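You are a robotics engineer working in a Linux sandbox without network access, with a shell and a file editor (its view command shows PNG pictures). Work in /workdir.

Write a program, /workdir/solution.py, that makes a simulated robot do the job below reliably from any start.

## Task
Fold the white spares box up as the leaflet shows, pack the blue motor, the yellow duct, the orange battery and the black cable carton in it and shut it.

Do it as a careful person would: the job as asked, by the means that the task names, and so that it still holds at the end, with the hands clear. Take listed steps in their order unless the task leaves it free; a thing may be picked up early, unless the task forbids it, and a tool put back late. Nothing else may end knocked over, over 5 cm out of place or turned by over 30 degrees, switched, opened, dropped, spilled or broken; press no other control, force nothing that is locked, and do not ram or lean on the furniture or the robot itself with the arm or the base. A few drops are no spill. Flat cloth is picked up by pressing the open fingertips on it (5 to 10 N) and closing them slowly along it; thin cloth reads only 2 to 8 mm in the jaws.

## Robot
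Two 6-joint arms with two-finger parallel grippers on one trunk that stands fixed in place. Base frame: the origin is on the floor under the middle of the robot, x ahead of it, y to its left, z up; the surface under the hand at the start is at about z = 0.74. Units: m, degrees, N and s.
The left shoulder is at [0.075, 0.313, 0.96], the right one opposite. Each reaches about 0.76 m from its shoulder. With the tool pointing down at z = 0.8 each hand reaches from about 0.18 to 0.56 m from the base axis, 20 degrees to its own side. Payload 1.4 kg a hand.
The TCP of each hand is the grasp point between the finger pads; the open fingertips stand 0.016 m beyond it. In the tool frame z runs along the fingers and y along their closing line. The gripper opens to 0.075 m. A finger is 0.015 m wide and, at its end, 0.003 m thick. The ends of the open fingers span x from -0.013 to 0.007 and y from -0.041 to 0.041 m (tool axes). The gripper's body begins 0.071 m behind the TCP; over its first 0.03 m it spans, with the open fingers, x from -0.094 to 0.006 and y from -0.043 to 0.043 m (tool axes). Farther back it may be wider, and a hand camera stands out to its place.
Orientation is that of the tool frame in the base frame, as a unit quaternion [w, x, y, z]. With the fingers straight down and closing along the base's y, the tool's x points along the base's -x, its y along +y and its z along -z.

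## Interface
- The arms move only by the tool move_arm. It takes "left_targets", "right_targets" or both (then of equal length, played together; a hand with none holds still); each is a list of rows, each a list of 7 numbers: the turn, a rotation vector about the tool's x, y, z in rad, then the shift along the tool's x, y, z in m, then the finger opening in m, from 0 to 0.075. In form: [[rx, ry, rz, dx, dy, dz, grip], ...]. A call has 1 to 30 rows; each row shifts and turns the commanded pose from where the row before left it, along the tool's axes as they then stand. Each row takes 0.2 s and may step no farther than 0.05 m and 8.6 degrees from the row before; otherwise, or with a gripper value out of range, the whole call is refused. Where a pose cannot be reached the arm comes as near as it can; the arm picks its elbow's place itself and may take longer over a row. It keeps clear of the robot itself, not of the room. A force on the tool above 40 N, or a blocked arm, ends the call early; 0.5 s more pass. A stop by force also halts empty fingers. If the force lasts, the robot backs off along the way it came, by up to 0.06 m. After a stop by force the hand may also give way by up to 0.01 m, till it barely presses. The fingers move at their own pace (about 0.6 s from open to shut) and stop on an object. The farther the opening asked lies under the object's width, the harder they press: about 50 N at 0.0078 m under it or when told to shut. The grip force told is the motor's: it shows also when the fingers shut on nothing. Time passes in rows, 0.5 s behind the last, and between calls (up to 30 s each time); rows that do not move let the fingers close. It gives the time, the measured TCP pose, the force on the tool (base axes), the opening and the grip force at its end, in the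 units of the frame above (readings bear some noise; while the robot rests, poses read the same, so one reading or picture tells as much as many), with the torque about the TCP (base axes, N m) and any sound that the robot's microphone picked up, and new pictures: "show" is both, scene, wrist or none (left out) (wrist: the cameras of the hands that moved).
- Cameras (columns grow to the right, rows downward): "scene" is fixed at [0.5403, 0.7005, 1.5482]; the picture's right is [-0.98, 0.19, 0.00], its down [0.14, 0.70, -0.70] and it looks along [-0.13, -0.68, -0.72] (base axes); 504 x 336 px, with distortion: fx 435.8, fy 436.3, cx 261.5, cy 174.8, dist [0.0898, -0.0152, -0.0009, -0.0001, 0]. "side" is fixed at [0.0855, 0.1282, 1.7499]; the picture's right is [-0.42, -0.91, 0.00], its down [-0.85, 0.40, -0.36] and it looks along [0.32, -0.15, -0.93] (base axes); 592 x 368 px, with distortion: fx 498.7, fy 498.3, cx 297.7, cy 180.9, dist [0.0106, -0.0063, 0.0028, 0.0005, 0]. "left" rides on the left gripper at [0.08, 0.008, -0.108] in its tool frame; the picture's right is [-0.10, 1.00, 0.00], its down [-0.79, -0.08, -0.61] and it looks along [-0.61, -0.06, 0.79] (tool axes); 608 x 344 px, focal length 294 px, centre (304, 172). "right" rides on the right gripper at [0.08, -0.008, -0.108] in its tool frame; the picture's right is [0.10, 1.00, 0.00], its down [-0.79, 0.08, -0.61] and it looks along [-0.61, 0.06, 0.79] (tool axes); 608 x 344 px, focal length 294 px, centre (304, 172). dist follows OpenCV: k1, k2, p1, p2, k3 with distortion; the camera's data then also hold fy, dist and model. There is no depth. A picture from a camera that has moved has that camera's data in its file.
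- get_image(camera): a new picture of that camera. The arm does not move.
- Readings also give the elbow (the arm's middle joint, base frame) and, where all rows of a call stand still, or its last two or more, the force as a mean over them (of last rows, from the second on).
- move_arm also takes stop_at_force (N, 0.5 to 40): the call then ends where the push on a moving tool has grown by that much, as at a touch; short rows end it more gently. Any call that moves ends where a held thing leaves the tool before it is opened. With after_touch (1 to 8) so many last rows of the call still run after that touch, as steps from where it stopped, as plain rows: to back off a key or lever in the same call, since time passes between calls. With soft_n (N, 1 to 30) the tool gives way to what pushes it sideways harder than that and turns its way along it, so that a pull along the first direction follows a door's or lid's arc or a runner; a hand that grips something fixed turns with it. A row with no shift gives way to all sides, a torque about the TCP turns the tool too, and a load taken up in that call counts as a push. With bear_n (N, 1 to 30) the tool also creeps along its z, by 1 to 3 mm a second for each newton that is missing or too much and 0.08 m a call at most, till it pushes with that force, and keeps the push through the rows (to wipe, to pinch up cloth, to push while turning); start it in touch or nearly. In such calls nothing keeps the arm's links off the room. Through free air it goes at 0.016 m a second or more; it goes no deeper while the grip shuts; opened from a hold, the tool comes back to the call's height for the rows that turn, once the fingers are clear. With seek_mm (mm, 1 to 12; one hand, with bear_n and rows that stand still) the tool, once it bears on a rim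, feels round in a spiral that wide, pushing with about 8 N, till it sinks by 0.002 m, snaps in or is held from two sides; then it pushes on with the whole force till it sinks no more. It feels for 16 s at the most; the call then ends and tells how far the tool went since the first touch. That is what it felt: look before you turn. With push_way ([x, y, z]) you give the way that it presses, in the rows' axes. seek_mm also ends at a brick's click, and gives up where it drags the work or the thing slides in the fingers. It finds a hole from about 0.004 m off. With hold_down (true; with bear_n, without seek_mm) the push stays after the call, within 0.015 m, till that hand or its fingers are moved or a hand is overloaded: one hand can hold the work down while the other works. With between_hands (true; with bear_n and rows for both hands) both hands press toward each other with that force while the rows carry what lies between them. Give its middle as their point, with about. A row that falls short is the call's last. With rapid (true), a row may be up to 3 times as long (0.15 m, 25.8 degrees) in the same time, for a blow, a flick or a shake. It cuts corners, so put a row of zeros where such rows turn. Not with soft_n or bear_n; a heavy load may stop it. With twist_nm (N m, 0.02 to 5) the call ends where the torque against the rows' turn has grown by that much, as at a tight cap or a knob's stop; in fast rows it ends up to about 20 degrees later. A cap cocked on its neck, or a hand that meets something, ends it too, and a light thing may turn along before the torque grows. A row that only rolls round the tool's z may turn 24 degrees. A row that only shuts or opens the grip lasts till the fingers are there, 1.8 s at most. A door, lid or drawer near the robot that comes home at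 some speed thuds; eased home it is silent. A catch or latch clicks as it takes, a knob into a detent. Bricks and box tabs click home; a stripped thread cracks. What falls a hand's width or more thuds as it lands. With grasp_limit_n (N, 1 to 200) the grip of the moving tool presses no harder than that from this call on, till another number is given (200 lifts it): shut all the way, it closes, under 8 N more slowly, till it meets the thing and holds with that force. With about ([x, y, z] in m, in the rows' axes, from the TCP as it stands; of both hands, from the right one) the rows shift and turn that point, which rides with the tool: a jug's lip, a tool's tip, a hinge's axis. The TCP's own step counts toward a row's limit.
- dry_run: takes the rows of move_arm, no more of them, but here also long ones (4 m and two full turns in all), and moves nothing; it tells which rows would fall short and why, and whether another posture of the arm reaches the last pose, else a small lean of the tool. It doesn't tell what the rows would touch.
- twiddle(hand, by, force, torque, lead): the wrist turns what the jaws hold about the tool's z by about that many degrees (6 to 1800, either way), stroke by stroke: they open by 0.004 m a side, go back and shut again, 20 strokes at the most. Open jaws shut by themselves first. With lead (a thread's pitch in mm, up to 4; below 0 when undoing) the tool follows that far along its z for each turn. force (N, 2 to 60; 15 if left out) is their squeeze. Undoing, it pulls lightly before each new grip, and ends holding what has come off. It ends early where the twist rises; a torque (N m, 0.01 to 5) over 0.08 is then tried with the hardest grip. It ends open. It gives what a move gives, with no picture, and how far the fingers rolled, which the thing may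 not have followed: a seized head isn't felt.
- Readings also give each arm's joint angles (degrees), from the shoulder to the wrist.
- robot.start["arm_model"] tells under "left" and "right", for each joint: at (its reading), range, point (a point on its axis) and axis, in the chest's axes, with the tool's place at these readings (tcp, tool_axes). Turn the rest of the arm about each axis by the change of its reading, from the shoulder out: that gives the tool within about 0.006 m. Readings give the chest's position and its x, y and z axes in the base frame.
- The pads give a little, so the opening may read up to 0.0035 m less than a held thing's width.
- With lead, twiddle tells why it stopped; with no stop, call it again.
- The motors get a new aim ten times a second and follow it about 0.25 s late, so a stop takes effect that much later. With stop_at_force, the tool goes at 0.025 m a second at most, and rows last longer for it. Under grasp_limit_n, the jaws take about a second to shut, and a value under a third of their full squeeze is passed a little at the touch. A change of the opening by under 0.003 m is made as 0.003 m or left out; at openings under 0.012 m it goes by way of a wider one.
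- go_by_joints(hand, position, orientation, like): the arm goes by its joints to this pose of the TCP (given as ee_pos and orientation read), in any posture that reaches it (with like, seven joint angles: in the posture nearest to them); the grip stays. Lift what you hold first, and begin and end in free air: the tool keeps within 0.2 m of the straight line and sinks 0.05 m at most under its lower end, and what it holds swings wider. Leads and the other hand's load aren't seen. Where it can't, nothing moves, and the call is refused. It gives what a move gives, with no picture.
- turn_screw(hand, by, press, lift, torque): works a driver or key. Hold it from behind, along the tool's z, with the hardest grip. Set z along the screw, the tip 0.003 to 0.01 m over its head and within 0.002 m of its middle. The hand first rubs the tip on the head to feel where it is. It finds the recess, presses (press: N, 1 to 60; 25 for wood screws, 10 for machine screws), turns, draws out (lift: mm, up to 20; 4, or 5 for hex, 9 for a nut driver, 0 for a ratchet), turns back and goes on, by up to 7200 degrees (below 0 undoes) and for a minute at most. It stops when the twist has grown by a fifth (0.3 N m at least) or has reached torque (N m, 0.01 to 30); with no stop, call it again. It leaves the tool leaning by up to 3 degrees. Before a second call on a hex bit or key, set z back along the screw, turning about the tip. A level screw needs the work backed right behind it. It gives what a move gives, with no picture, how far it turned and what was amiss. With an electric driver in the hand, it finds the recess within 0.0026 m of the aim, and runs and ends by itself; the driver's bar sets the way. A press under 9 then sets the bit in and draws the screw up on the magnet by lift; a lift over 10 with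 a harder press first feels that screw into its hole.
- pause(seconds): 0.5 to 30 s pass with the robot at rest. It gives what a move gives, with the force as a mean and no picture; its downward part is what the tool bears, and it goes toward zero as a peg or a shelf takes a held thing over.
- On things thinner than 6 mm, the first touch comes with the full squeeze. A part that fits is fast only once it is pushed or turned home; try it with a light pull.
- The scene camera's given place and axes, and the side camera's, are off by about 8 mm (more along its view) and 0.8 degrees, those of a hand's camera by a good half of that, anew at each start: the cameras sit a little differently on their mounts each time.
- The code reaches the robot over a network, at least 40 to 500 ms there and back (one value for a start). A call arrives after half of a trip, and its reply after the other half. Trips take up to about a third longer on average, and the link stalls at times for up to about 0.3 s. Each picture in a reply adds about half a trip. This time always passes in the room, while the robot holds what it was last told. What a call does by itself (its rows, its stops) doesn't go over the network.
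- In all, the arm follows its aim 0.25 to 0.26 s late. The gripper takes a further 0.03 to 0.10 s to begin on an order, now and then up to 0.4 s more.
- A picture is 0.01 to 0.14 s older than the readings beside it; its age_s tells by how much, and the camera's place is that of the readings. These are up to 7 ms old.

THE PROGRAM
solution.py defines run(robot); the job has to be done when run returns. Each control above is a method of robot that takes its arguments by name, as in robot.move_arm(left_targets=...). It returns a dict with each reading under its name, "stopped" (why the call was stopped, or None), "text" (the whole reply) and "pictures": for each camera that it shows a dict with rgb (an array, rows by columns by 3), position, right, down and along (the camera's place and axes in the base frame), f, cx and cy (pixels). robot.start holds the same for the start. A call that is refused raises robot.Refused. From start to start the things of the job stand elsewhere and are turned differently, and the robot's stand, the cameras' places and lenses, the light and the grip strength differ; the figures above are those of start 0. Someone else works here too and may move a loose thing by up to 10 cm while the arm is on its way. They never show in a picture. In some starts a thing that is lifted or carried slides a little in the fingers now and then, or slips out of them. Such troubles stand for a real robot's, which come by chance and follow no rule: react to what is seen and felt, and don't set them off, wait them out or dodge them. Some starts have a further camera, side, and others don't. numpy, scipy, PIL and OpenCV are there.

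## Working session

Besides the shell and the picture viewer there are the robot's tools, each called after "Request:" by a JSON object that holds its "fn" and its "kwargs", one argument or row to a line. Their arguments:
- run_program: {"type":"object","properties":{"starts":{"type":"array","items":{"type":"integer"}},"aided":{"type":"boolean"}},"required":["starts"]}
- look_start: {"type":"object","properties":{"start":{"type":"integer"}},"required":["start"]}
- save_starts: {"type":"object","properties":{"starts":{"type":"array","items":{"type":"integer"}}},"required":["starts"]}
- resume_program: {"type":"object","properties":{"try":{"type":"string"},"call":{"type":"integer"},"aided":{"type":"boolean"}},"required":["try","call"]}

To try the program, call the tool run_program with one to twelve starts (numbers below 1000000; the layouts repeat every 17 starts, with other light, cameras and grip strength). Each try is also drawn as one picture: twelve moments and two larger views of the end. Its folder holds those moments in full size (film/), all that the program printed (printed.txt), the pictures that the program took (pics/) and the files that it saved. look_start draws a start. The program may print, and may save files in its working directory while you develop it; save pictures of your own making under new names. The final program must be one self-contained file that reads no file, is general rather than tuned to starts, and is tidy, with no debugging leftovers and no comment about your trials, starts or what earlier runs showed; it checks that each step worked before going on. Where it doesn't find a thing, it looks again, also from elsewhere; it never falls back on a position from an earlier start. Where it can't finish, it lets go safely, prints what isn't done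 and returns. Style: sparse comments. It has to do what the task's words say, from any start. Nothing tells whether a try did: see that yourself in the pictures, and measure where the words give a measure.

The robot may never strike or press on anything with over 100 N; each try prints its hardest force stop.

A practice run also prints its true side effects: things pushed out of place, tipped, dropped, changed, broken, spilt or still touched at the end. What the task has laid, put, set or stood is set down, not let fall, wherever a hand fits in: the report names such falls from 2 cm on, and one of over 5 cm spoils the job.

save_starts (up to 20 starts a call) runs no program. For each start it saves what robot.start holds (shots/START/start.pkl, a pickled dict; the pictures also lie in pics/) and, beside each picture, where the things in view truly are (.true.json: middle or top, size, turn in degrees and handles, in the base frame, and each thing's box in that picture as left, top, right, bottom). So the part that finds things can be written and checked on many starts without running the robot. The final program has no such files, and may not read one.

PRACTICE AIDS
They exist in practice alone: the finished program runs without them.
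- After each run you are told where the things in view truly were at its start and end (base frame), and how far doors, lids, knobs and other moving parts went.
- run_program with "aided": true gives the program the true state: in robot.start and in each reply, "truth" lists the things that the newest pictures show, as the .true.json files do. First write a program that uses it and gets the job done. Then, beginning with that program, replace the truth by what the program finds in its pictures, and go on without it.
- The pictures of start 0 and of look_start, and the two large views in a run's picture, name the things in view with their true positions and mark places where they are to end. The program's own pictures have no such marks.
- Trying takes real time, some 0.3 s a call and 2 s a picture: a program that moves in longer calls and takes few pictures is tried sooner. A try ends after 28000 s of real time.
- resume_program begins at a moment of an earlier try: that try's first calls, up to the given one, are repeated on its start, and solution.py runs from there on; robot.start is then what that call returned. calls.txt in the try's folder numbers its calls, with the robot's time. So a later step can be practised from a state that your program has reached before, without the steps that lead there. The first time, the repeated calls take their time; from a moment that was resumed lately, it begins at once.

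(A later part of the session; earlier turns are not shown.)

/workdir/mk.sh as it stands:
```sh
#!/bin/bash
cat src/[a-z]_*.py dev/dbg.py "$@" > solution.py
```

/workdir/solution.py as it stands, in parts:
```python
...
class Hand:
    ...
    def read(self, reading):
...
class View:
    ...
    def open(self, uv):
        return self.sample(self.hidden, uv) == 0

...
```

```bash
cd /workdir; export OMP_NUM_THREADS=1 OPENBLAS_NUM_THREADS=1; cp -r src bak/src_0300; ./mk.sh; (python3 dev/fake.py 0 1 2 3 4 5 6 7 8 > /tmp/f1.txt 2>&1 &); timeout 560 python3 dev/fake.py 9 10 11 12 13 14 15 16 > /tmp/f2.txt 2>&1; sleep 25; cat /tmp/f1.txt /tmp/f2.txt | cut -c1-200
```

```text
0 time 664 calls 326 cpu 28 {'moves': 9}
1 time 714 calls 359 cpu 32 {'parks': 3, 'moves': 9}
2 time 699 calls 351 cpu 30 {'parks': 3, 'moves': 8}
3 time 680 calls 339 cpu 28 {'parks': 2, 'moves': 8}
4 time 702 calls 350 cpu 28 {'parks': 3, 'moves': 8}
5 time 722 calls 370 cpu 42 {'parks': 4, 'moves': 9}
6 time 689 calls 340 cpu 26 {'parks': 2, 'moves': 8}
7 time 740 calls 367 cpu 35 {'parks': 3, 'moves': 10}
8 time 665 calls 328 cpu 28 {'parks': 1, 'moves': 8}
9 time 729 calls 363 cpu 41 {'parks': 2, 'moves': 11}
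10 time 701 calls 347 cpu 42 {'parks': 2, 'moves': 9}
11 time 674 calls 331 cpu 33 {'parks': 2, 'moves': 7}
12 time 697 calls 350 cpu 29 {'parks': 3, 'moves': 8}
13 time 682 calls 343 cpu 25 {'parks': 3, 'moves': 7}
14 time 679 calls 342 cpu 24 {'parks': 3, 'moves': 7}
15 time 734 calls 364 cpu 35 {'parks': 2, 'moves': 11}
16 time 679 calls 336 cpu 52 {'parks': 1, 'moves': 9}
```

```bash
cd /workdir; python3 release.py; python3 -c "import ast;ast.parse(open('solution.py').read())"; grep -n -E "open\(|pickle|truth|DBG" solution.py | head; cp solution.py bak/release_0300.py
```

```text
undefined set()
2134 lines; longest 156
727:    def open(self, uv):
733:        return np.where(self.open(uv)[..., None], cv2.remap(self.rgb, uv, None, cv2.INTER_LINEAR), np.nan)
763:    seen = view.open(uv + 3 * normals) & view.open(uv - 3 * normals) & normals.any(1)
```

Request:
{"fn": "run_program", "kwargs": {
  "starts": [102,103,104,105,106,107,108,109,110,111,112,113],
  "aided": false
}}

```text
start 102: the program ran to its end; ended at 2056 s after 1250 calls; force stops 0; side effects: none; picture: runs/083_start102/film.png
truly, at the start (base frame, m): white spares box middle [0.442, 0.069, 0.741], turned 101.0 degrees; blue motor middle [0.34, 0.307, 0.754], turned -18.0 degrees; white spares box inside top [0.44, 0.069, 0.743], turned 101.0 degrees; yellow duct middle [0.546, 0.265, 0.753], turned 122.0 degrees; orange battery middle [0.26, -0.199, 0.75], turned -120.0 degrees; black cable carton middle [0.348, -0.211, 0.749], turned -78.0 degrees; white spares box left lid wing middle [0.309, -0.071, 0.741], turned to 0.0 degrees (shut 90.0, open 0.0); white spares box left back ear middle [0.387, -0.065, 0.741], turned to 0.0 degrees (shut 90.0, open 0.0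); white spares box lid middle [0.29, 0.04, 0.741], turned to -0.0 degrees (shut 90.0, open 0.0); white spares box left side middle [0.465, -0.051, 0.741], turned to 0.0 degrees (shut 90.0, open 0.0); white spares box back wall middle [0.363, 0.054, 0.741], turned to -0.0 degrees (shut 90.0, open 0.0); white spares box lid flap middle [0.221, 0.026, 0.741], turned to 0.0 degrees (shut 90.0, open 0.0); white spares box right lid wing middle [0.266, 0.149, 0.741], turned to 0.0 degrees (shut 90.0, open 0.0); white spares box right back ear middle [0.341, 0.174, 0.741], turned to 0.0 degrees (shut 90.0, open 0.0); white spares box right side middle [0.418, 0.189, 0.741], turned to 0.0 degrees (shut 90.0, open 0.0); white spares box left front ear middle [0.545, -0.035, 0.741], turned to -0.0 degrees (shut 90.0, open 0.0)
truly, at the end (base frame, m): white spares box middle [0.445, -0.085, 0.741], turned 1.0 degrees; blue motor middle [0.381, -0.111, 0.757], turned -21.0 degrees; white spares box inside top [0.445, -0.084, 0.743], turned 1.0 degrees; yellow duct middle [0.518, -0.108, 0.756], turned 123.0 degrees; orange battery middle [0.423, -0.101, 0.753], turned -90.0 degrees; black cable carton middle [0.467, -0.084, 0.752], turned -93.0 degrees; guard ring nut middle [0.31, 0.585, 0.746], turned -90.0 degrees; front guard middle [0.465, 0.545, 0.767], turned -90.0 degrees; white spares box wall top middle [0.446, -0.142, 0.783], turned to 88.1 degrees (shut 90.0, open 0.0); white spares box front wall middle [0.446, -0.145, 0.762], turned to 89.3 degrees (shut 90.0, open 0.0); white spares box inner wall middle [0.446, -0.138, 0.763], turned to 90.9 degrees (shut 90.0, open 0.0); white spares box left side middle [0.343, -0.088, 0.762], turned to 88.8 degrees (shut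 90.0, open 0.0)
truly, parts that move: white spares box left lid wing turns from 90 (shut) to 0 (open) degrees: 0 at the start, 0 to 157.7 on the way, 78.5 at the end; white spares box left back ear turns from 90 (shut) to 0 (open) degrees: 0 at the start, -76.3 to 157.5 on the way, 90.1 at the end; white spares box lid turns from 90 (shut) to 0 (open) degrees: -0 at the start, -0.1 to 93.3 on the way, 48.4 at the end; white spares box left side turns from 90 (shut) to 0 (open) degrees: 0 at the start, -0.1 to 160 on the way, 88.8 at the end; white spares box back wall turns from 90 (shut) to 0 (open) degrees: -0 at the start, -3.7 to 90.6 on the way, 19.8 at the end; white spares box lid flap turns from 90 (shut) to 0 (open) degrees: 0 at the start, -31.6 to 125.2 on the way, 36.8 at the end; white spares box right lid wing turns from 90 (shut) to 0 (open) degrees: 0 at the start, 0 to 157.3 on the way, 78.4 at the end; white spares box right back ear turns from 90 (shut) to 0 (open) degrees: 0 at the start, -75.2 to 152.2 on the way, 87.2 at the end
Trying to shut the lid: the lid will not come over.
Trying to shut the lid: the lid will not come over.
Trying to shut the lid: the lid will not come over.
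Trying to shut the lid: the lid will not come over.
Trying to shut the lid: the lid will not come over.
Trying to shut the lid: the lid will not come over.
Trying to shut the lid: the lid will not come over.
Trying to shut the lid: the lid will not come over.
Trying to shut the lid: the lid will not come over.
Trying to shut the lid: the lid will not come over.
Trying to shut the lid: the lid will not come over.
Trying to shut the lid: the lid will not come over.
Not done: shut the lid.

start 103: the program ran to its end; ended at 1193 s after 750 calls; force stops 0; side effects: none; picture: runs/083_start103/film.png
truly, at the start (base frame, m): white spares box middle [0.416, 0.074, 0.741], turned 70.0 degrees; blue motor middle [0.542, 0.318, 0.754], turned 79.0 degrees; white spares box inside top [0.415, 0.075, 0.743], turned 70.0 degrees; yellow duct middle [0.383, 0.293, 0.753], turned -23.0 degrees; orange battery middle [0.495, -0.211, 0.75], turned 147.0 degrees; black cable carton middle [0.394, -0.202, 0.749], turned -25.0 degrees; white spares box right lid wing middle [0.309, 0.234, 0.741], turned to 0.0 degrees (shut 90.0, open 0.0); white spares box right back ear middle [0.385, 0.216, 0.741], turned to 0.0 degrees (shut 90.0, open 0.0); white spares box left side middle [0.373, -0.041, 0.741], turned to 0.0 degrees (shut 90.0, open 0.0); white spares box left back ear middle [0.3, -0.013, 0.741], turned to 0.0 degrees (shut 90.0, open 0.0); white spares box lid middle [0.272, 0.128, 0.741], turned to -0.0 degrees (shut 90.0, open 0.0); white spares box back wall middle [0.342, 0.102, 0.741], turned to -0.0 degrees (shut 90.0, open 0.0); white spares box right side middle [0.459, 0.188, 0.741], turned to 0.0 degrees (shut 90.0, open 0.0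); white spares box left front ear middle [0.45, -0.069, 0.741], turned to 0.0 degrees (shut 90.0, open 0.0); white spares box lid flap middle [0.206, 0.152, 0.741], turned to -0.0 degrees (shut 90.0, open 0.0); white spares box left lid wing middle [0.23, 0.024, 0.741], turned to 0.0 degrees (shut 90.0, open 0.0)
truly, at the end (base frame, m): white spares box inside top [0.345, -0.035, 0.743], turned 4.0 degrees; spinner nut middle [0.415, 0.455, 0.749], turned -90.0 degrees; guard ring nut middle [0.41, 0.535, 0.746], turned -90.0 degrees; desk fan motor middle [0.41, 0.62, 0.778], turned -90.0 degrees; front guard middle [0.565, 0.495, 0.767], turned -90.0 degrees; white spares box wall top middle [0.35, -0.092, 0.783], turned to 87.8 degrees (shut 90.0, open 0.0); propeller middle [0.577, 0.665, 0.752], turned -75.0 degrees; white spares box front wall middle [0.35, -0.095, 0.762], turned to 89.3 degrees (shut 90.0, open 0.0)
truly, parts that move: white spares box right lid wing turns from 90 (shut) to 0 (open) degrees: 0 at the start, 0 to 157 on the way, 90.3 at the end; white spares box right back ear turns from 90 (shut) to 0 (open) degrees: 0 at the start, -73.2 to 158.4 on the way, 89.3 at the end; white spares box left side turns from 90 (shut) to 0 (open) degrees: 0 at the start, -0.1 to 159.2 on the way, 89.8 at the end; white spares box left back ear turns from 90 (shut) to 0 (open) degrees: 0 at the start, -73.2 to 157.8 on the way, 89.3 at the end; white spares box lid turns from 90 (shut) to 0 (open) degrees: -0 at the start, -0.1 to 95.2 on the way, 94.1 at the end; white spares box back wall turns from 90 (shut) to 0 (open) degrees: -0 at the start, -0.3 to 90.7 on the way, 87 at the end; white spares box right side turns from 90 (shut) to 0 (open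) degrees: 0 at the start, -0.1 to 159.2 on the way, 89.9 at the end; white spares box left front ear turns from 90 (shut) to 0 (open) degrees: 0 at the start, -73.2 to 166.1 on the way, 89.5 at the end
The box is folded, packed and shut.

start 104: the program ran to its end; ended at 1140 s after 789 calls; force stops 0; side effects: none; picture: runs/083_start104/film.png
truly, at the start (base frame, m): white spares box middle [0.521, 0.013, 0.741], turned 91.0 degrees; blue motor middle [0.681, 0.214, 0.754], turned 172.0 degrees; white spares box inside top [0.519, 0.013, 0.743], turned 91.0 degrees; yellow duct middle [0.485, 0.271, 0.753], turned 12.0 degrees; orange battery middle [0.494, -0.32, 0.75], turned -27.0 degrees; black cable carton middle [0.416, -0.216, 0.749], turned 39.0 degrees; desk fan motor middle [0.46, 0.52, 0.778], turned -90.0 degrees; guard ring nut middle [0.46, 0.435, 0.746], turned -90.0 degrees; white spares box left lid wing middle [0.366, -0.101, 0.741], turned to 0.0 degrees (shut 90.0, open 0.0); spinner nut middle [0.465, 0.355, 0.749], turned -90.0 degrees; white spares box left back ear middle [0.444, -0.11, 0.741], turned to 0.0 degrees (shut 90.0, open 0.0); white spares box lid flap middle [0.296, 0.009, 0.741], turned to -0.0 degrees (shut 90.0, open 0.0); white spares box lid middle [0.366, 0.01, 0.741], turned to -0.0 degrees (shut 90.0, open 0.0); white spares box back wall middle [0.441, 0.012, 0.741], turned to -0.0 degrees (shut 90.0, open 0.0); white spares box left side middle [0.523, -0.109, 0.741], turned to 0.0 degrees (shut 90.0, open 0.0); front guard middle [0.615, 0.395, 0.767], turned -90.0 degrees
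truly, at the end (base frame, m): white spares box inside top [0.383, -0.034, 0.743], turned 14.0 degrees; desk fan motor middle [0.46, 0.52, 0.778], turned -90.0 degrees; guard ring nut middle [0.46, 0.435, 0.746], turned -90.0 degrees; spinner nut middle [0.465, 0.355, 0.749], turned -90.0 degrees; front guard middle [0.615, 0.395, 0.767], turned -90.0 degrees
truly, parts that move: white spares box left lid wing turns from 90 (shut) to 0 (open) degrees: 0 at the start, 0 to 157.6 on the way, 90.4 at the end; white spares box left back ear turns from 90 (shut) to 0 (open) degrees: 0 at the start, -76.8 to 158.6 on the way, 89.4 at the end; white spares box lid flap turns from 90 (shut) to 0 (open) degrees: -0 at the start, -11.5 to 129.9 on the way, 84.3 at the end; white spares box lid turns from 90 (shut) to 0 (open) degrees: -0 at the start, -1.4 to 96.3 on the way, 95.2 at the end; white spares box back wall turns from 90 (shut) to 0 (open) degrees: -0 at the start, -0.5 to 90.7 on the way, 87.1 at the end; white spares box left side turns from 90 (shut) to 0 (open) degrees: 0 at the start, -0.1 to 160.1 on the way, 91.7 at the end; white spares box right lid wing turns from 90 (shut) to 0 (open) degrees: 0 at the start, 0 to 157.5 on the way, 90.2 at the end; white spares box right back ear turns from 90 (shut) to 0 (open) degrees: 0 at the start, -77 to 158.1 on the way, 89.4 at the end
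The box is folded, packed and shut.

start 105: the program ran to its end; ended at 1011 s after 804 calls; force stops 1, the hardest at 40 N; side effects: none; picture: runs/083_start105/film.png
truly, at the start (base frame, m): white spares box middle [0.431, 0.058, 0.741], turned -65.0 degrees; blue motor middle [0.549, 0.329, 0.754], turned -21.0 degrees; white spares box inside top [0.432, 0.059, 0.743], turned -65.0 degrees; yellow duct middle [0.364, 0.364, 0.753], turned -78.0 degrees; orange battery middle [0.472, -0.148, 0.75], turned 64.0 degrees; black cable carton middle [0.669, -0.094, 0.749], turned 158.0 degrees; white spares box left side middle [0.379, 0.169, 0.741], turned to 0.0 degrees (shut 90.0, open 0.0); white spares box left front ear middle [0.305, 0.135, 0.741], turned to -0.0 degrees (shut 90.0, open 0.0); white spares box left back ear middle [0.451, 0.202, 0.741], turned to 0.0 degrees (shut 90.0, open 0.0); white spares box front wall middle [0.358, 0.025, 0.741], turned to -0.0 degrees (shut 90.0, open 0.0); white spares box left lid wing middle [0.525, 0.226, 0.741], turned to 0.0 degrees (shut 90.0, open 0.0); white spares box wall top middle [0.337, 0.015, 0.741], turned to -0.0 degrees (shut 90.0, open 0.0); white spares box inner wall middle [0.316, 0.005, 0.741], turned to 0.0 degrees (shut 90.0, open 0.0); white spares box back wall middle [0.503, 0.092, 0.741], turned to -0.0 degrees (shut 90.0, open 0.0); white spares box lid middle [0.571, 0.124, 0.741], turned to -0.0 degrees (shut 90.0, open 0.0); spinner nut middle [0.415, 0.505, 0.749], turned -90.0 degrees
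truly, at the end (base frame, m): white spares box inside top [0.373, -0.039, 0.743], turned 5.0 degrees; spinner nut middle [0.415, 0.505, 0.749], turned -90.0 degrees; guard ring nut middle [0.41, 0.585, 0.746], turned -90.0 degrees; front guard middle [0.565, 0.545, 0.767], turned -90.0 degrees; white spares box wall top middle [0.377, -0.097, 0.783], turned to 82.1 degrees (shut 90.0, open 0.0); white spares box front wall middle [0.377, -0.1, 0.762], turned to 89.3 degrees (shut 90.0, open 0.0)
truly, parts that move: white spares box left side turns from 90 (shut) to 0 (open) degrees: 0 at the start, -0.1 to 160.3 on the way, 91.7 at the end; white spares box left front ear turns from 90 (shut) to 0 (open) degrees: -0 at the start, -77.7 to 158.2 on the way, 89.5 at the end; white spares box left back ear turns from 90 (shut) to 0 (open) degrees: 0 at the start, -77.7 to 164.5 on the way, 89.4 at the end; white spares box front wall turns from 90 (shut) to 0 (open) degrees: -0 at the start, -0.1 to 90.8 on the way, 89.3 at the end; white spares box left lid wing turns from 90 (shut) to 0 (open) degrees: 0 at the start, 0 to 157.9 on the way, 90.5 at the end; white spares box wall top turns from 90 (shut) to 0 (open) degrees: -0 at the start, -0.2 to 98.8 on the way, 82.1 at the end; white spares box inner wall turns from 90 (shut) to 0 (open) degrees: 0 at the start, 0 to 110.3 on the way, 96.8 at the end; white spares box back wall turns from 90 (shut) to 0 (open) degrees: -0 at the start, -0.4 to 90.8 on the way, 87 at the end
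The box is folded, packed and shut.

start 106: the program ran to its end; ended at 1012 s after 769 calls; force stops 0; side effects: none; picture: runs/083_start106/film.png
truly, at the start (base frame, m): white spares box middle [0.444, -0.065, 0.741], turned -107.0 degrees; blue motor middle [0.565, 0.163, 0.754], turned 112.0 degrees; white spares box inside top [0.445, -0.065, 0.743], turned -107.0 degrees; yellow duct middle [0.453, 0.17, 0.753], turned -113.0 degrees; orange battery middle [0.469, -0.282, 0.75], turned 101.0 degrees; black cable carton middle [0.638, -0.285, 0.749], turned -123.0 degrees; white spares box left front ear middle [0.402, 0.076, 0.741], turned to -0.0 degrees (shut 90.0, open 0.0); white spares box inner wall middle [0.322, -0.027, 0.741], turned to 0.0 degrees (shut 90.0, open 0.0); white spares box wall top middle [0.345, -0.034, 0.741], turned to -0.0 degrees (shut 90.0, open 0.0); white spares box front wall middle [0.368, -0.041, 0.741], turned to -0.0 degrees (shut 90.0, open 0.0); white spares box left side middle [0.48, 0.052, 0.741], turned to 0.0 degrees (shut 90.0, open 0.0); spinner nut middle [0.415, 0.355, 0.749], turned -90.0 degrees; white spares box left back ear middle [0.555, 0.028, 0.741], turned to 0.0 degrees (shut 90.0, open 0.0); white spares box right front ear middle [0.33, -0.157, 0.741], turned to -0.0 degrees (shut 90.0, open 0.0); white spares box back wall middle [0.52, -0.088, 0.741], turned to -0.0 degrees (shut 90.0, open 0.0); white spares box right side middle [0.408, -0.181, 0.741], turned to 0.0 degrees (shut 90.0, open 0.0)
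truly, at the end (base frame, m): white spares box middle [0.365, -0.036, 0.741], turned 4.0 degrees; white spares box inside top [0.365, -0.034, 0.743], turned 4.0 degrees; desk fan motor middle [0.41, 0.52, 0.778], turned -90.0 degrees; spinner nut middle [0.415, 0.355, 0.749], turned -90.0 degrees; front guard middle [0.565, 0.395, 0.767], turned -90.0 degrees; propeller middle [0.577, 0.565, 0.752], turned -75.0 degrees; desk fan base middle [0.495, 0.735, 0.769], turned -90.0 degrees; white spares box wall top middle [0.37, -0.091, 0.783], turned to 86.1 degrees (shut 90.0, open 0.0)
truly, parts that move: white spares box left front ear turns from 90 (shut) to 0 (open) degrees: -0 at the start, -76.7 to 158.7 on the way, 89.5 at the end; white spares box inner wall turns from 90 (shut) to 0 (open) degrees: 0 at the start, 0 to 109.5 on the way, 92.9 at the end; white spares box wall top turns from 90 (shut) to 0 (open) degrees: -0 at the start, -0 to 98.8 on the way, 86.1 at the end; white spares box front wall turns from 90 (shut) to 0 (open) degrees: -0 at the start, -0 to 90.8 on the way, 89.3 at the end; white spares box left side turns from 90 (shut) to 0 (open) degrees: 0 at the start, -0.1 to 160 on the way, 91.7 at the end; white spares box left back ear turns from 90 (shut) to 0 (open) degrees: 0 at the start, -76.7 to 165.2 on the way, 89.5 at the end; white spares box right front ear turns from 90 (shut) to 0 (open) degrees: -0 at the start, -75.3 to 158.3 on the way, 89.5 at the end; white spares box back wall turns from 90 (shut) to 0 (open) degrees: -0 at the start, -0.2 to 90.8 on the way, 86.9 at the end
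The box is folded, packed and shut.

start 107: the program ran to its end; ended at 1220 s after 959 calls; force stops 2, the hardest at 40 N; side effects: none; picture: runs/083_start107/film.png
truly, at the start (base frame, m): white spares box middle [0.265, 0.056, 0.741], turned -72.0 degrees; blue motor middle [0.48, 0.324, 0.754], turned 113.0 degrees; white spares box inside top [0.267, 0.057, 0.743], turned -72.0 degrees; yellow duct middle [0.368, 0.293, 0.753], turned 35.0 degrees; orange battery middle [0.21, -0.169, 0.75], turned -56.0 degrees; black cable carton middle [0.458, -0.162, 0.749], turned 160.0 degrees; white spares box left back ear middle [0.303, 0.197, 0.741], turned to 0.0 degrees (shut 90.0, open 0.0); white spares box left lid wing middle [0.38, 0.211, 0.741], turned to 0.0 degrees (shut 90.0, open 0.0); white spares box left side middle [0.227, 0.173, 0.741], turned to 0.0 degrees (shut 90.0, open 0.0); white spares box back wall middle [0.341, 0.081, 0.741], turned to -0.0 degrees (shut 90.0, open 0.0); white spares box lid middle [0.412, 0.104, 0.741], turned to -0.0 degrees (shut 90.0, open 0.0); white spares box right front ear middle [0.225, -0.085, 0.741], turned to -0.0 degrees (shut 90.0, open 0.0); white spares box right side middle [0.303, -0.06, 0.741], turned to 0.0 degrees (shut 90.0, open 0.0); white spares box lid flap middle [0.478, 0.126, 0.741], turned to 0.0 degrees (shut 90.0, open 0.0); white spares box left front ear middle [0.15, 0.147, 0.741], turned to -0.0 degrees (shut 90.0, open 0.0); white spares box right back ear middle [0.378, -0.035, 0.741], turned to 0.0 degrees (shut 90.0, open 0.0)
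truly, at the end (base frame, m): white spares box inside top [0.367, -0.028, 0.743], turned 5.0 degrees; guard ring nut middle [0.26, 0.535, 0.746], turned -90.0 degrees; desk fan motor middle [0.26, 0.62, 0.778], turned -90.0 degrees; front guard middle [0.415, 0.495, 0.767], turned -90.0 degrees; propeller middle [0.427, 0.665, 0.752], turned -75.0 degrees; desk fan base middle [0.345, 0.835, 0.769], turned -90.0 degrees; white spares box wall top middle [0.372, -0.085, 0.783], turned to 86.1 degrees (shut 90.0, open 0.0)
truly, parts that move: white spares box left back ear turns from 90 (shut) to 0 (open) degrees: 0 at the start, -71.8 to 164.3 on the way, 91.8 at the end; white spares box left lid wing turns from 90 (shut) to 0 (open) degrees: 0 at the start, 0 to 158 on the way, 90.1 at the end; white spares box left side turns from 90 (shut) to 0 (open) degrees: 0 at the start, -0.1 to 158.5 on the way, 91.2 at the end; white spares box back wall turns from 90 (shut) to 0 (open) degrees: -0 at the start, -0.8 to 90.8 on the way, 87 at the end; white spares box lid turns from 90 (shut) to 0 (open) degrees: -0 at the start, -0.2 to 94.1 on the way, 94.1 at the end; white spares box right front ear turns from 90 (shut) to 0 (open) degrees: -0 at the start, -76.1 to 158.2 on the way, 89.5 at the end; white spares box right side turns from 90 (shut) to 0 (open) degrees: 0 at the start, -0.1 to 159.9 on the way, 91.7 at the end; white spares box lid flap turns from 90 (shut) to 0 (open) degrees: 0 at the start, -13.7 to 127 on the way, 85.3 at the end
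The box is folded, packed and shut.

start 108: the program ran to its end; ended at 1194 s after 842 calls; force stops 1, the hardest at 40 N; side effects: none; picture: runs/083_start108/film.png
truly, at the start (base frame, m): white spares box middle [0.371, -0.07, 0.741], turned -108.0 degrees; blue motor middle [0.477, 0.234, 0.754], turned -65.0 degrees; white spares box inside top [0.373, -0.071, 0.743], turned -108.0 degrees; yellow duct middle [0.441, 0.118, 0.753], turned -11.0 degrees; orange battery middle [0.321, -0.312, 0.75], turned -59.0 degrees; black cable carton middle [0.488, -0.353, 0.749], turned -95.0 degrees; white spares box left front ear middle [0.332, 0.071, 0.741], turned to -0.0 degrees (shut 90.0, open 0.0); white spares box left side middle [0.41, 0.046, 0.741], turned to 0.0 degrees (shut 90.0, open 0.0); white spares box wall top middle [0.273, -0.037, 0.741], turned to -0.0 degrees (shut 90.0, open 0.0); white spares box front wall middle [0.296, -0.045, 0.741], turned to -0.0 degrees (shut 90.0, open 0.0); white spares box inner wall middle [0.251, -0.03, 0.741], turned to -0.0 degrees (shut 90.0, open 0.0); white spares box right side middle [0.333, -0.186, 0.741], turned to 0.0 degrees (shut 90.0, open 0.0); white spares box right front ear middle [0.256, -0.16, 0.741], turned to -0.0 degrees (shut 90.0, open 0.0); white spares box right back ear middle [0.408, -0.211, 0.741], turned to 0.0 degrees (shut 90.0, open 0.0); white spares box left back ear middle [0.485, 0.021, 0.741], turned to 0.0 degrees (shut 90.0, open 0.0); white spares box back wall middle [0.447, -0.095, 0.741], turned to -0.0 degrees (shut 90.0, open 0.0)
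truly, at the end (base frame, m): white spares box inside top [0.373, -0.035, 0.743], turned 15.0 degrees; desk fan motor middle [0.36, 0.52, 0.778], turned -90.0 degrees; guard ring nut middle [0.36, 0.435, 0.746], turned -90.0 degrees; spinner nut middle [0.365, 0.355, 0.749], turned -90.0 degrees; front guard middle [0.515, 0.395, 0.767], turned -90.0 degrees; propeller middle [0.527, 0.565, 0.752], turned -75.0 degrees; desk fan base middle [0.445, 0.735, 0.769], turned -90.0 degrees
truly, parts that move: white spares box left front ear turns from 90 (shut) to 0 (open) degrees: -0 at the start, -72.6 to 158 on the way, 89.5 at the end; white spares box left side turns from 90 (shut) to 0 (open) degrees: 0 at the start, 0 to 158.8 on the way, 91.7 at the end; white spares box wall top turns from 90 (shut) to 0 (open) degrees: -0 at the start, -0.1 to 99 on the way, 86 at the end; white spares box front wall turns from 90 (shut) to 0 (open) degrees: -0 at the start, -3.5 to 90.8 on the way, 89.3 at the end; white spares box inner wall turns from 90 (shut) to 0 (open) degrees: -0 at the start, -0 to 110.9 on the way, 93 at the end; white spares box right side turns from 90 (shut) to 0 (open) degrees: 0 at the start, -0.1 to 160.3 on the way, 91.7 at the end; white spares box right front ear turns from 90 (shut) to 0 (open) degrees: -0 at the start, -77.5 to 155 on the way, 89.5 at the end; white spares box right back ear turns from 90 (shut) to 0 (open) degrees: 0 at the start, -77.4 to 153.2 on the way, 89.4 at the end
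Trying to pack the black cable carton: the fingers missed the black cable carton.
The box is folded, packed and shut.

start 109: the program ran to its end; ended at 1116 s after 843 calls; force stops 0; side effects: df motor tipped; df motor was pushed out of place; picture: runs/083_start109/film.png
truly, at the start (base frame, m): white spares box middle [0.41, 0.022, 0.741], turned 159.0 degrees; blue motor middle [0.324, 0.259, 0.754], turned -72.0 degrees; white spares box inside top [0.41, 0.021, 0.743], turned 159.0 degrees; yellow duct middle [0.596, 0.156, 0.753], turned -93.0 degrees; orange battery middle [0.651, -0.354, 0.75], turned 143.0 degrees; black cable carton middle [0.437, -0.332, 0.749], turned -13.0 degrees; white spares box right front ear middle [0.326, 0.142, 0.741], turned to -0.0 degrees (shut 90.0, open 0.0); white spares box lid flap middle [0.33, -0.187, 0.741], turned to 0.0 degrees (shut 90.0, open 0.0); white spares box lid middle [0.355, -0.122, 0.741], turned to -0.0 degrees (shut 90.0, open 0.0); white spares box right side middle [0.296, 0.066, 0.741], turned to 0.0 degrees (shut 90.0, open 0.0); white spares box left lid wing middle [0.459, -0.164, 0.741], turned to 0.0 degrees (shut 90.0, open 0.0); white spares box back wall middle [0.382, -0.052, 0.741], turned to -0.0 degrees (shut 90.0, open 0.0); white spares box right lid wing middle [0.25, -0.084, 0.741], turned to 0.0 degrees (shut 90.0, open 0.0); white spares box front wall middle [0.439, 0.097, 0.741], turned to -0.0 degrees (shut 90.0, open 0.0); white spares box wall top middle [0.447, 0.119, 0.741], turned to -0.0 degrees (shut 90.0, open 0.0); white spares box inner wall middle [0.456, 0.141, 0.741], turned to 0.0 degrees (shut 90.0, open 0.0)
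truly, at the end (base frame, m): white spares box inside top [0.378, -0.041, 0.743], turned 14.0 degrees; desk fan motor middle [0.322, 0.546, 0.754], turned -106.0 degrees; guard ring nut middle [0.36, 0.435, 0.746], turned -90.0 degrees; spinner nut middle [0.365, 0.355, 0.749], turned -90.0 degrees; front guard middle [0.515, 0.395, 0.767], turned -90.0 degrees; propeller middle [0.527, 0.565, 0.752], turned -75.0 degrees
truly, parts that move: white spares box right front ear turns from 90 (shut) to 0 (open) degrees: -0 at the start, -75.1 to 168.7 on the way, 89.5 at the end; white spares box lid flap turns from 90 (shut) to 0 (open) degrees: 0 at the start, -13.7 to 132.3 on the way, 84.4 at the end; white spares box lid turns from 90 (shut) to 0 (open) degrees: -0 at the start, -0.2 to 96.3 on the way, 95.1 at the end; white spares box right side turns from 90 (shut) to 0 (open) degrees: 0 at the start, -0.1 to 159.6 on the way, 91.7 at the end; white spares box left lid wing turns from 90 (shut) to 0 (open) degrees: 0 at the start, 0 to 157 on the way, 89.7 at the end; white spares box back wall turns from 90 (shut) to 0 (open) degrees: -0 at the start, -0.3 to 90.6 on the way, 87 at the end; white spares box right lid wing turns from 90 (shut) to 0 (open) degrees: 0 at the start, 0 to 157.3 on the way, 90 at the end; white spares box front wall turns from 90 (shut) to 0 (open) degrees: -0 at the start, -0.1 to 91 on the way, 89.3 at the end
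Trying to make room: something is under the yellow duct.
The box is folded, packed and shut.

start 110: the program ran to its end; ended at 928 s after 766 calls; force stops 0; side effects: none; picture: runs/083_start110/film.png
truly, at the start (base frame, m): white spares box middle [0.296, 0.027, 0.741], turned -80.0 degrees; blue motor middle [0.314, 0.23, 0.754], turned 98.0 degrees; white spares box inside top [0.298, 0.027, 0.743], turned -80.0 degrees; yellow duct middle [0.318, 0.329, 0.753], turned 74.0 degrees; orange battery middle [0.524, -0.238, 0.75], turned 112.0 degrees; black cable carton middle [0.323, -0.209, 0.749], turned 122.0 degrees; white spares box right side middle [0.318, -0.094, 0.741], turned to 0.0 degrees (shut 90.0, open 0.0); white spares box right front ear middle [0.238, -0.108, 0.741], turned to 0.0 degrees (shut 90.0, open 0.0); white spares box right back ear middle [0.396, -0.08, 0.741], turned to 0.0 degrees (shut 90.0, open 0.0); white spares box left back ear middle [0.353, 0.16, 0.741], turned to 0.0 degrees (shut 90.0, open 0.0); white spares box left side middle [0.275, 0.147, 0.741], turned to 0.0 degrees (shut 90.0, open 0.0); white spares box left lid wing middle [0.431, 0.164, 0.741], turned to 0.0 degrees (shut 90.0, open 0.0); white spares box front wall middle [0.218, 0.013, 0.741], turned to -0.0 degrees (shut 90.0, open 0.0); white spares box wall top middle [0.194, 0.008, 0.741], turned to -0.0 degrees (shut 90.0, open 0.0); white spares box right lid wing middle [0.47, -0.056, 0.741], turned to 0.0 degrees (shut 90.0, open 0.0); white spares box back wall middle [0.375, 0.041, 0.741], turned to -0.0 degrees (shut 90.0, open 0.0)
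truly, at the end (base frame, m): white spares box inside top [0.372, -0.032, 0.743], turned 14.0 degrees; spinner nut middle [0.315, 0.455, 0.749], turned -90.0 degrees; guard ring nut middle [0.31, 0.535, 0.746], turned -90.0 degrees; front guard middle [0.465, 0.495, 0.767], turned -90.0 degrees; propeller middle [0.477, 0.665, 0.752], turned -75.0 degrees; desk fan base middle [0.395, 0.835, 0.769], turned -90.0 degrees
truly, parts that move: white spares box right side turns from 90 (shut) to 0 (open) degrees: 0 at the start, -0.1 to 160 on the way, 90.2 at the end; white spares box right front ear turns from 90 (shut) to 0 (open) degrees: 0 at the start, -76.8 to 151 on the way, 89.5 at the end; white spares box right back ear turns from 90 (shut) to 0 (open) degrees: 0 at the start, -76.7 to 168.8 on the way, 89.3 at the end; white spares box left back ear turns from 90 (shut) to 0 (open) degrees: 0 at the start, -77.1 to 166.7 on the way, 89.4 at the end; white spares box left side turns from 90 (shut) to 0 (open) degrees: 0 at the start, -0.1 to 160.2 on the way, 91.8 at the end; white spares box left lid wing turns from 90 (shut) to 0 (open) degrees: 0 at the start, 0 to 156.8 on the way, 89.5 at the end; white spares box front wall turns from 90 (shut) to 0 (open) degrees: -0 at the start, -0.1 to 90.6 on the way, 89.3 at the end; white spares box wall top turns from 90 (shut) to 0 (open) degrees: -0 at the start, -0.4 to 98.6 on the way, 87.4 at the end
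The box is folded, packed and shut.

start 111: the program ran to its end; ended at 1092 s after 848 calls; force stops 0; side effects: none; picture: runs/083_start111/film.png
truly, at the start (base frame, m): white spares box middle [0.372, -0.009, 0.741], turned -178.0 degrees; blue motor middle [0.363, 0.293, 0.754], turned 112.0 degrees; white spares box inside top [0.372, -0.011, 0.743], turned -178.0 degrees; yellow duct middle [0.234, 0.279, 0.753], turned -159.0 degrees; orange battery middle [0.263, -0.267, 0.75], turned -101.0 degrees; black cable carton middle [0.477, -0.306, 0.749], turned -77.0 degrees; white spares box inner wall middle [0.368, 0.118, 0.741], turned to 0.0 degrees (shut 90.0, open 0.0); white spares box wall top middle [0.369, 0.095, 0.741], turned to -0.0 degrees (shut 90.0, open 0.0); white spares box front wall middle [0.37, 0.071, 0.741], turned to -0.0 degrees (shut 90.0, open 0.0); white spares box right front ear middle [0.248, 0.068, 0.741], turned to -0.0 degrees (shut 90.0, open 0.0); white spares box left front ear middle [0.491, 0.077, 0.741], turned to -0.0 degrees (shut 90.0, open 0.0); white spares box right back ear middle [0.253, -0.092, 0.741], turned to 0.0 degrees (shut 90.0, open 0.0); white spares box right lid wing middle [0.266, -0.169, 0.741], turned to 0.0 degrees (shut 90.0, open 0.0); white spares box right side middle [0.25, -0.013, 0.741], turned to 0.0 degrees (shut 90.0, open 0.0); white spares box back wall middle [0.375, -0.089, 0.741], turned to -0.0 degrees (shut 90.0, open 0.0); white spares box lid middle [0.377, -0.163, 0.741], turned to -0.0 degrees (shut 90.0, open 0.0)
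truly, at the end (base frame, m): white spares box inside top [0.374, -0.021, 0.743], turned 15.0 degrees; guard ring nut middle [0.31, 0.485, 0.746], turned -90.0 degrees; desk fan motor middle [0.31, 0.57, 0.778], turned -90.0 degrees; spinner nut middle [0.315, 0.405, 0.749], turned -90.0 degrees; front guard middle [0.465, 0.445, 0.767], turned -90.0 degrees; propeller middle [0.477, 0.615, 0.752], turned -75.0 degrees; desk fan base middle [0.395, 0.785, 0.769], turned -90.0 degrees
truly, parts that move: white spares box inner wall turns from 90 (shut) to 0 (open) degrees: 0 at the start, 0 to 109.4 on the way, 93 at the end; white spares box wall top turns from 90 (shut) to 0 (open) degrees: -0 at the start, -0.1 to 98.4 on the way, 86 at the end; white spares box front wall turns from 90 (shut) to 0 (open) degrees: -0 at the start, -0 to 90.9 on the way, 89.3 at the end; white spares box right front ear turns from 90 (shut) to 0 (open) degrees: -0 at the start, -75.3 to 166.5 on the way, 89.5 at the end; white spares box left front ear turns from 90 (shut) to 0 (open) degrees: -0 at the start, -73.4 to 169.2 on the way, 89.5 at the end; white spares box right back ear turns from 90 (shut) to 0 (open) degrees: 0 at the start, -75.2 to 158.4 on the way, 89.3 at the end; white spares box right lid wing turns from 90 (shut) to 0 (open) degrees: 0 at the start, 0 to 157.9 on the way, 90 at the end; white spares box right side turns from 90 (shut) to 0 (open) degrees: 0 at the start, -0.1 to 159.7 on the way, 89.9 at the end
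Trying to make room: the blue motor has moved.
The box is folded, packed and shut.

start 112: the program ran to its end; ended at 1166 s after 848 calls; force stops 1, the hardest at 40 N; side effects: none; picture: runs/083_start112/film.png
truly, at the start (base frame, m): white spares box middle [0.258, -0.127, 0.741], turned -90.0 degrees; blue motor middle [0.496, 0.023, 0.754], turned -42.0 degrees; white spares box inside top [0.259, -0.127, 0.743], turned -90.0 degrees; yellow duct middle [0.46, 0.225, 0.753], turned 76.0 degrees; orange battery middle [0.43, -0.344, 0.75], turned -67.0 degrees; black cable carton middle [0.338, -0.334, 0.749], turned 120.0 degrees; white spares box left side middle [0.258, -0.005, 0.741], turned to 0.0 degrees (shut 90.0, open 0.0); white spares box left back ear middle [0.337, -0.006, 0.741], turned to 0.0 degrees (shut 90.0, open 0.0); white spares box left front ear middle [0.177, -0.004, 0.741], turned to 0.0 degrees (shut 90.0, open 0.0); white spares box right back ear middle [0.336, -0.249, 0.741], turned to 0.0 degrees (shut 90.0, open 0.0); white spares box right side middle [0.257, -0.249, 0.741], turned to 0.0 degrees (shut 90.0, open 0.0); white spares box right lid wing middle [0.413, -0.24, 0.741], turned to 0.0 degrees (shut 90.0, open 0.0); white spares box left lid wing middle [0.415, -0.016, 0.741], turned to 0.0 degrees (shut 90.0, open 0.0); white spares box back wall middle [0.337, -0.127, 0.741], turned to -0.0 degrees (shut 90.0, open 0.0); white spares box right front ear middle [0.175, -0.248, 0.741], turned to 0.0 degrees (shut 90.0, open 0.0); white spares box lid middle [0.412, -0.128, 0.741], turned to -0.0 degrees (shut 90.0, open 0.0)
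truly, at the end (base frame, m): white spares box inside top [0.362, -0.032, 0.743], turned 5.0 degrees; desk fan motor middle [0.26, 0.52, 0.778], turned -90.0 degrees; guard ring nut middle [0.26, 0.435, 0.746], turned -90.0 degrees; spinner nut middle [0.265, 0.355, 0.749], turned -90.0 degrees; front guard middle [0.415, 0.395, 0.767], turned -90.0 degrees; propeller middle [0.427, 0.565, 0.752], turned -75.0 degrees; desk fan base middle [0.345, 0.735, 0.769], turned -90.0 degrees; ballast weight middle [0.26, 0.86, 0.751], turned -86.0 degrees; white spares box wall top middle [0.367, -0.09, 0.783], turned to 85.9 degrees (shut 90.0, open 0.0)
truly, parts that move: white spares box left side turns from 90 (shut) to 0 (open) degrees: 0 at the start, -0.1 to 160.5 on the way, 91.6 at the end; white spares box left back ear turns from 90 (shut) to 0 (open) degrees: 0 at the start, -78.1 to 168 on the way, 89.6 at the end; white spares box left front ear turns from 90 (shut) to 0 (open) degrees: 0 at the start, -78.2 to 158 on the way, 89.5 at the end; white spares box right back ear turns from 90 (shut) to 0 (open) degrees: 0 at the start, -77.7 to 164.7 on the way, 89.5 at the end; white spares box right side turns from 90 (shut) to 0 (open) degrees: 0 at the start, -0.1 to 160.4 on the way, 91.8 at the end; white spares box right lid wing turns from 90 (shut) to 0 (open) degrees: 0 at the start, 0 to 157.1 on the way, 90 at the end; white spares box left lid wing turns from 90 (shut) to 0 (open) degrees: 0 at the start, 0 to 156.6 on the way, 90 at the end; white spares box back wall turns from 90 (shut) to 0 (open) degrees: -0 at the start, -0.3 to 90.8 on the way, 87 at the end
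The box is folded, packed and shut.

start 113: the program ran to its end; ended at 1214 s after 840 calls; force stops 1, the hardest at 40 N; side effects: none; picture: runs/083_start113/film.png
truly, at the start (base frame, m): white spares box middle [0.32, -0.127, 0.741], turned -119.0 degrees; blue motor middle [0.306, 0.129, 0.754], turned -38.0 degrees; white spares box inside top [0.321, -0.128, 0.743], turned -119.0 degrees; yellow duct middle [0.416, 0.148, 0.753], turned -115.0 degrees; orange battery middle [0.329, -0.433, 0.75], turned -28.0 degrees; black cable carton middle [0.28, -0.331, 0.749], turned 15.0 degrees; white spares box left front ear middle [0.308, 0.019, 0.741], turned to -0.0 degrees (shut 90.0, open 0.0); white spares box left side middle [0.379, -0.02, 0.741], turned to 0.0 degrees (shut 90.0, open 0.0); white spares box right back ear middle [0.33, -0.272, 0.741], turned to 0.0 degrees (shut 90.0, open 0.0); white spares box right side middle [0.261, -0.234, 0.741], turned to 0.0 degrees (shut 90.0, open 0.0); white spares box wall top middle [0.229, -0.077, 0.741], turned to -0.0 degrees (shut 90.0, open 0.0); white spares box inner wall middle [0.209, -0.066, 0.741], turned to -0.0 degrees (shut 90.0, open 0.0); white spares box front wall middle [0.25, -0.088, 0.741], turned to -0.0 degrees (shut 90.0, open 0.0); white spares box right lid wing middle [0.403, -0.301, 0.741], turned to 0.0 degrees (shut 90.0, open 0.0); white spares box back wall middle [0.39, -0.165, 0.741], turned to -0.0 degrees (shut 90.0, open 0.0); white spares box right front ear middle [0.19, -0.194, 0.741], turned to -0.0 degrees (shut 90.0, open 0.0)
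truly, at the end (base frame, m): white spares box inside top [0.358, -0.037, 0.743], turned 14.0 degrees; desk fan motor middle [0.31, 0.47, 0.778], turned -90.0 degrees; guard ring nut middle [0.31, 0.385, 0.746], turned -90.0 degrees; spinner nut middle [0.315, 0.305, 0.749], turned -90.0 degrees; propeller middle [0.477, 0.515, 0.752], turned -75.0 degrees; front guard middle [0.465, 0.345, 0.767], turned -90.0 degrees; white spares box wall top middle [0.373, -0.093, 0.783], turned to 86.1 degrees (shut 90.0, open 0.0)
truly, parts that move: white spares box left front ear turns from 90 (shut) to 0 (open) degrees: -0 at the start, -72.2 to 158.1 on the way, 89.5 at the end; white spares box left side turns from 90 (shut) to 0 (open) degrees: 0 at the start, -0.1 to 158.7 on the way, 91.7 at the end; white spares box right back ear turns from 90 (shut) to 0 (open) degrees: 0 at the start, -76.8 to 166.5 on the way, 89.4 at the end; white spares box right side turns from 90 (shut) to 0 (open) degrees: 0 at the start, -0.1 to 160.1 on the way, 91.7 at the end; white spares box wall top turns from 90 (shut) to 0 (open) degrees: -0 at the start, -0.3 to 98.5 on the way, 86.1 at the end; white spares box inner wall turns from 90 (shut) to 0 (open) degrees: -0 at the start, -0 to 110.2 on the way, 92.9 at the end; white spares box front wall turns from 90 (shut) to 0 (open) degrees: -0 at the start, -0.1 to 90.8 on the way, 89.3 at the end; white spares box right lid wing turns from 90 (shut) to 0 (open) degrees: 0 at the start, -0.3 to 156.9 on the way, 89.5 at the end
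Trying to pack the blue motor: stopped in row 2 (left hand): the force on the tool passed its limit at 40 N (the readings are from after the stop); the commanded pose is now the measured one.
The box is folded, packed and shut.
```

```bash
cd /workdir; ls runs/083_start102/film runs/083_start109/film; wc -l runs/083_start102/calls.txt; ls runs/083_start102/pics | grep -c png
```

```text
runs/083_start102/film:
00_0s.png
01_549s.png
02_930s.png
03_1192s.png
04_1369s.png
05_1511s.png
06_1627s.png
07_1710s.png
08_1808s.png
09_1926s.png
10_1989s.png
11_2056s.png

runs/083_start109/film:
00_0s.png
01_121s.png
02_250s.png
03_468s.png
04_594s.png
05_711s.png
06_813s.png
07_875s.png
08_931s.png
09_1000s.png
10_1053s.png
11_1116s.png
1250 runs/083_start102/calls.txt
437
```

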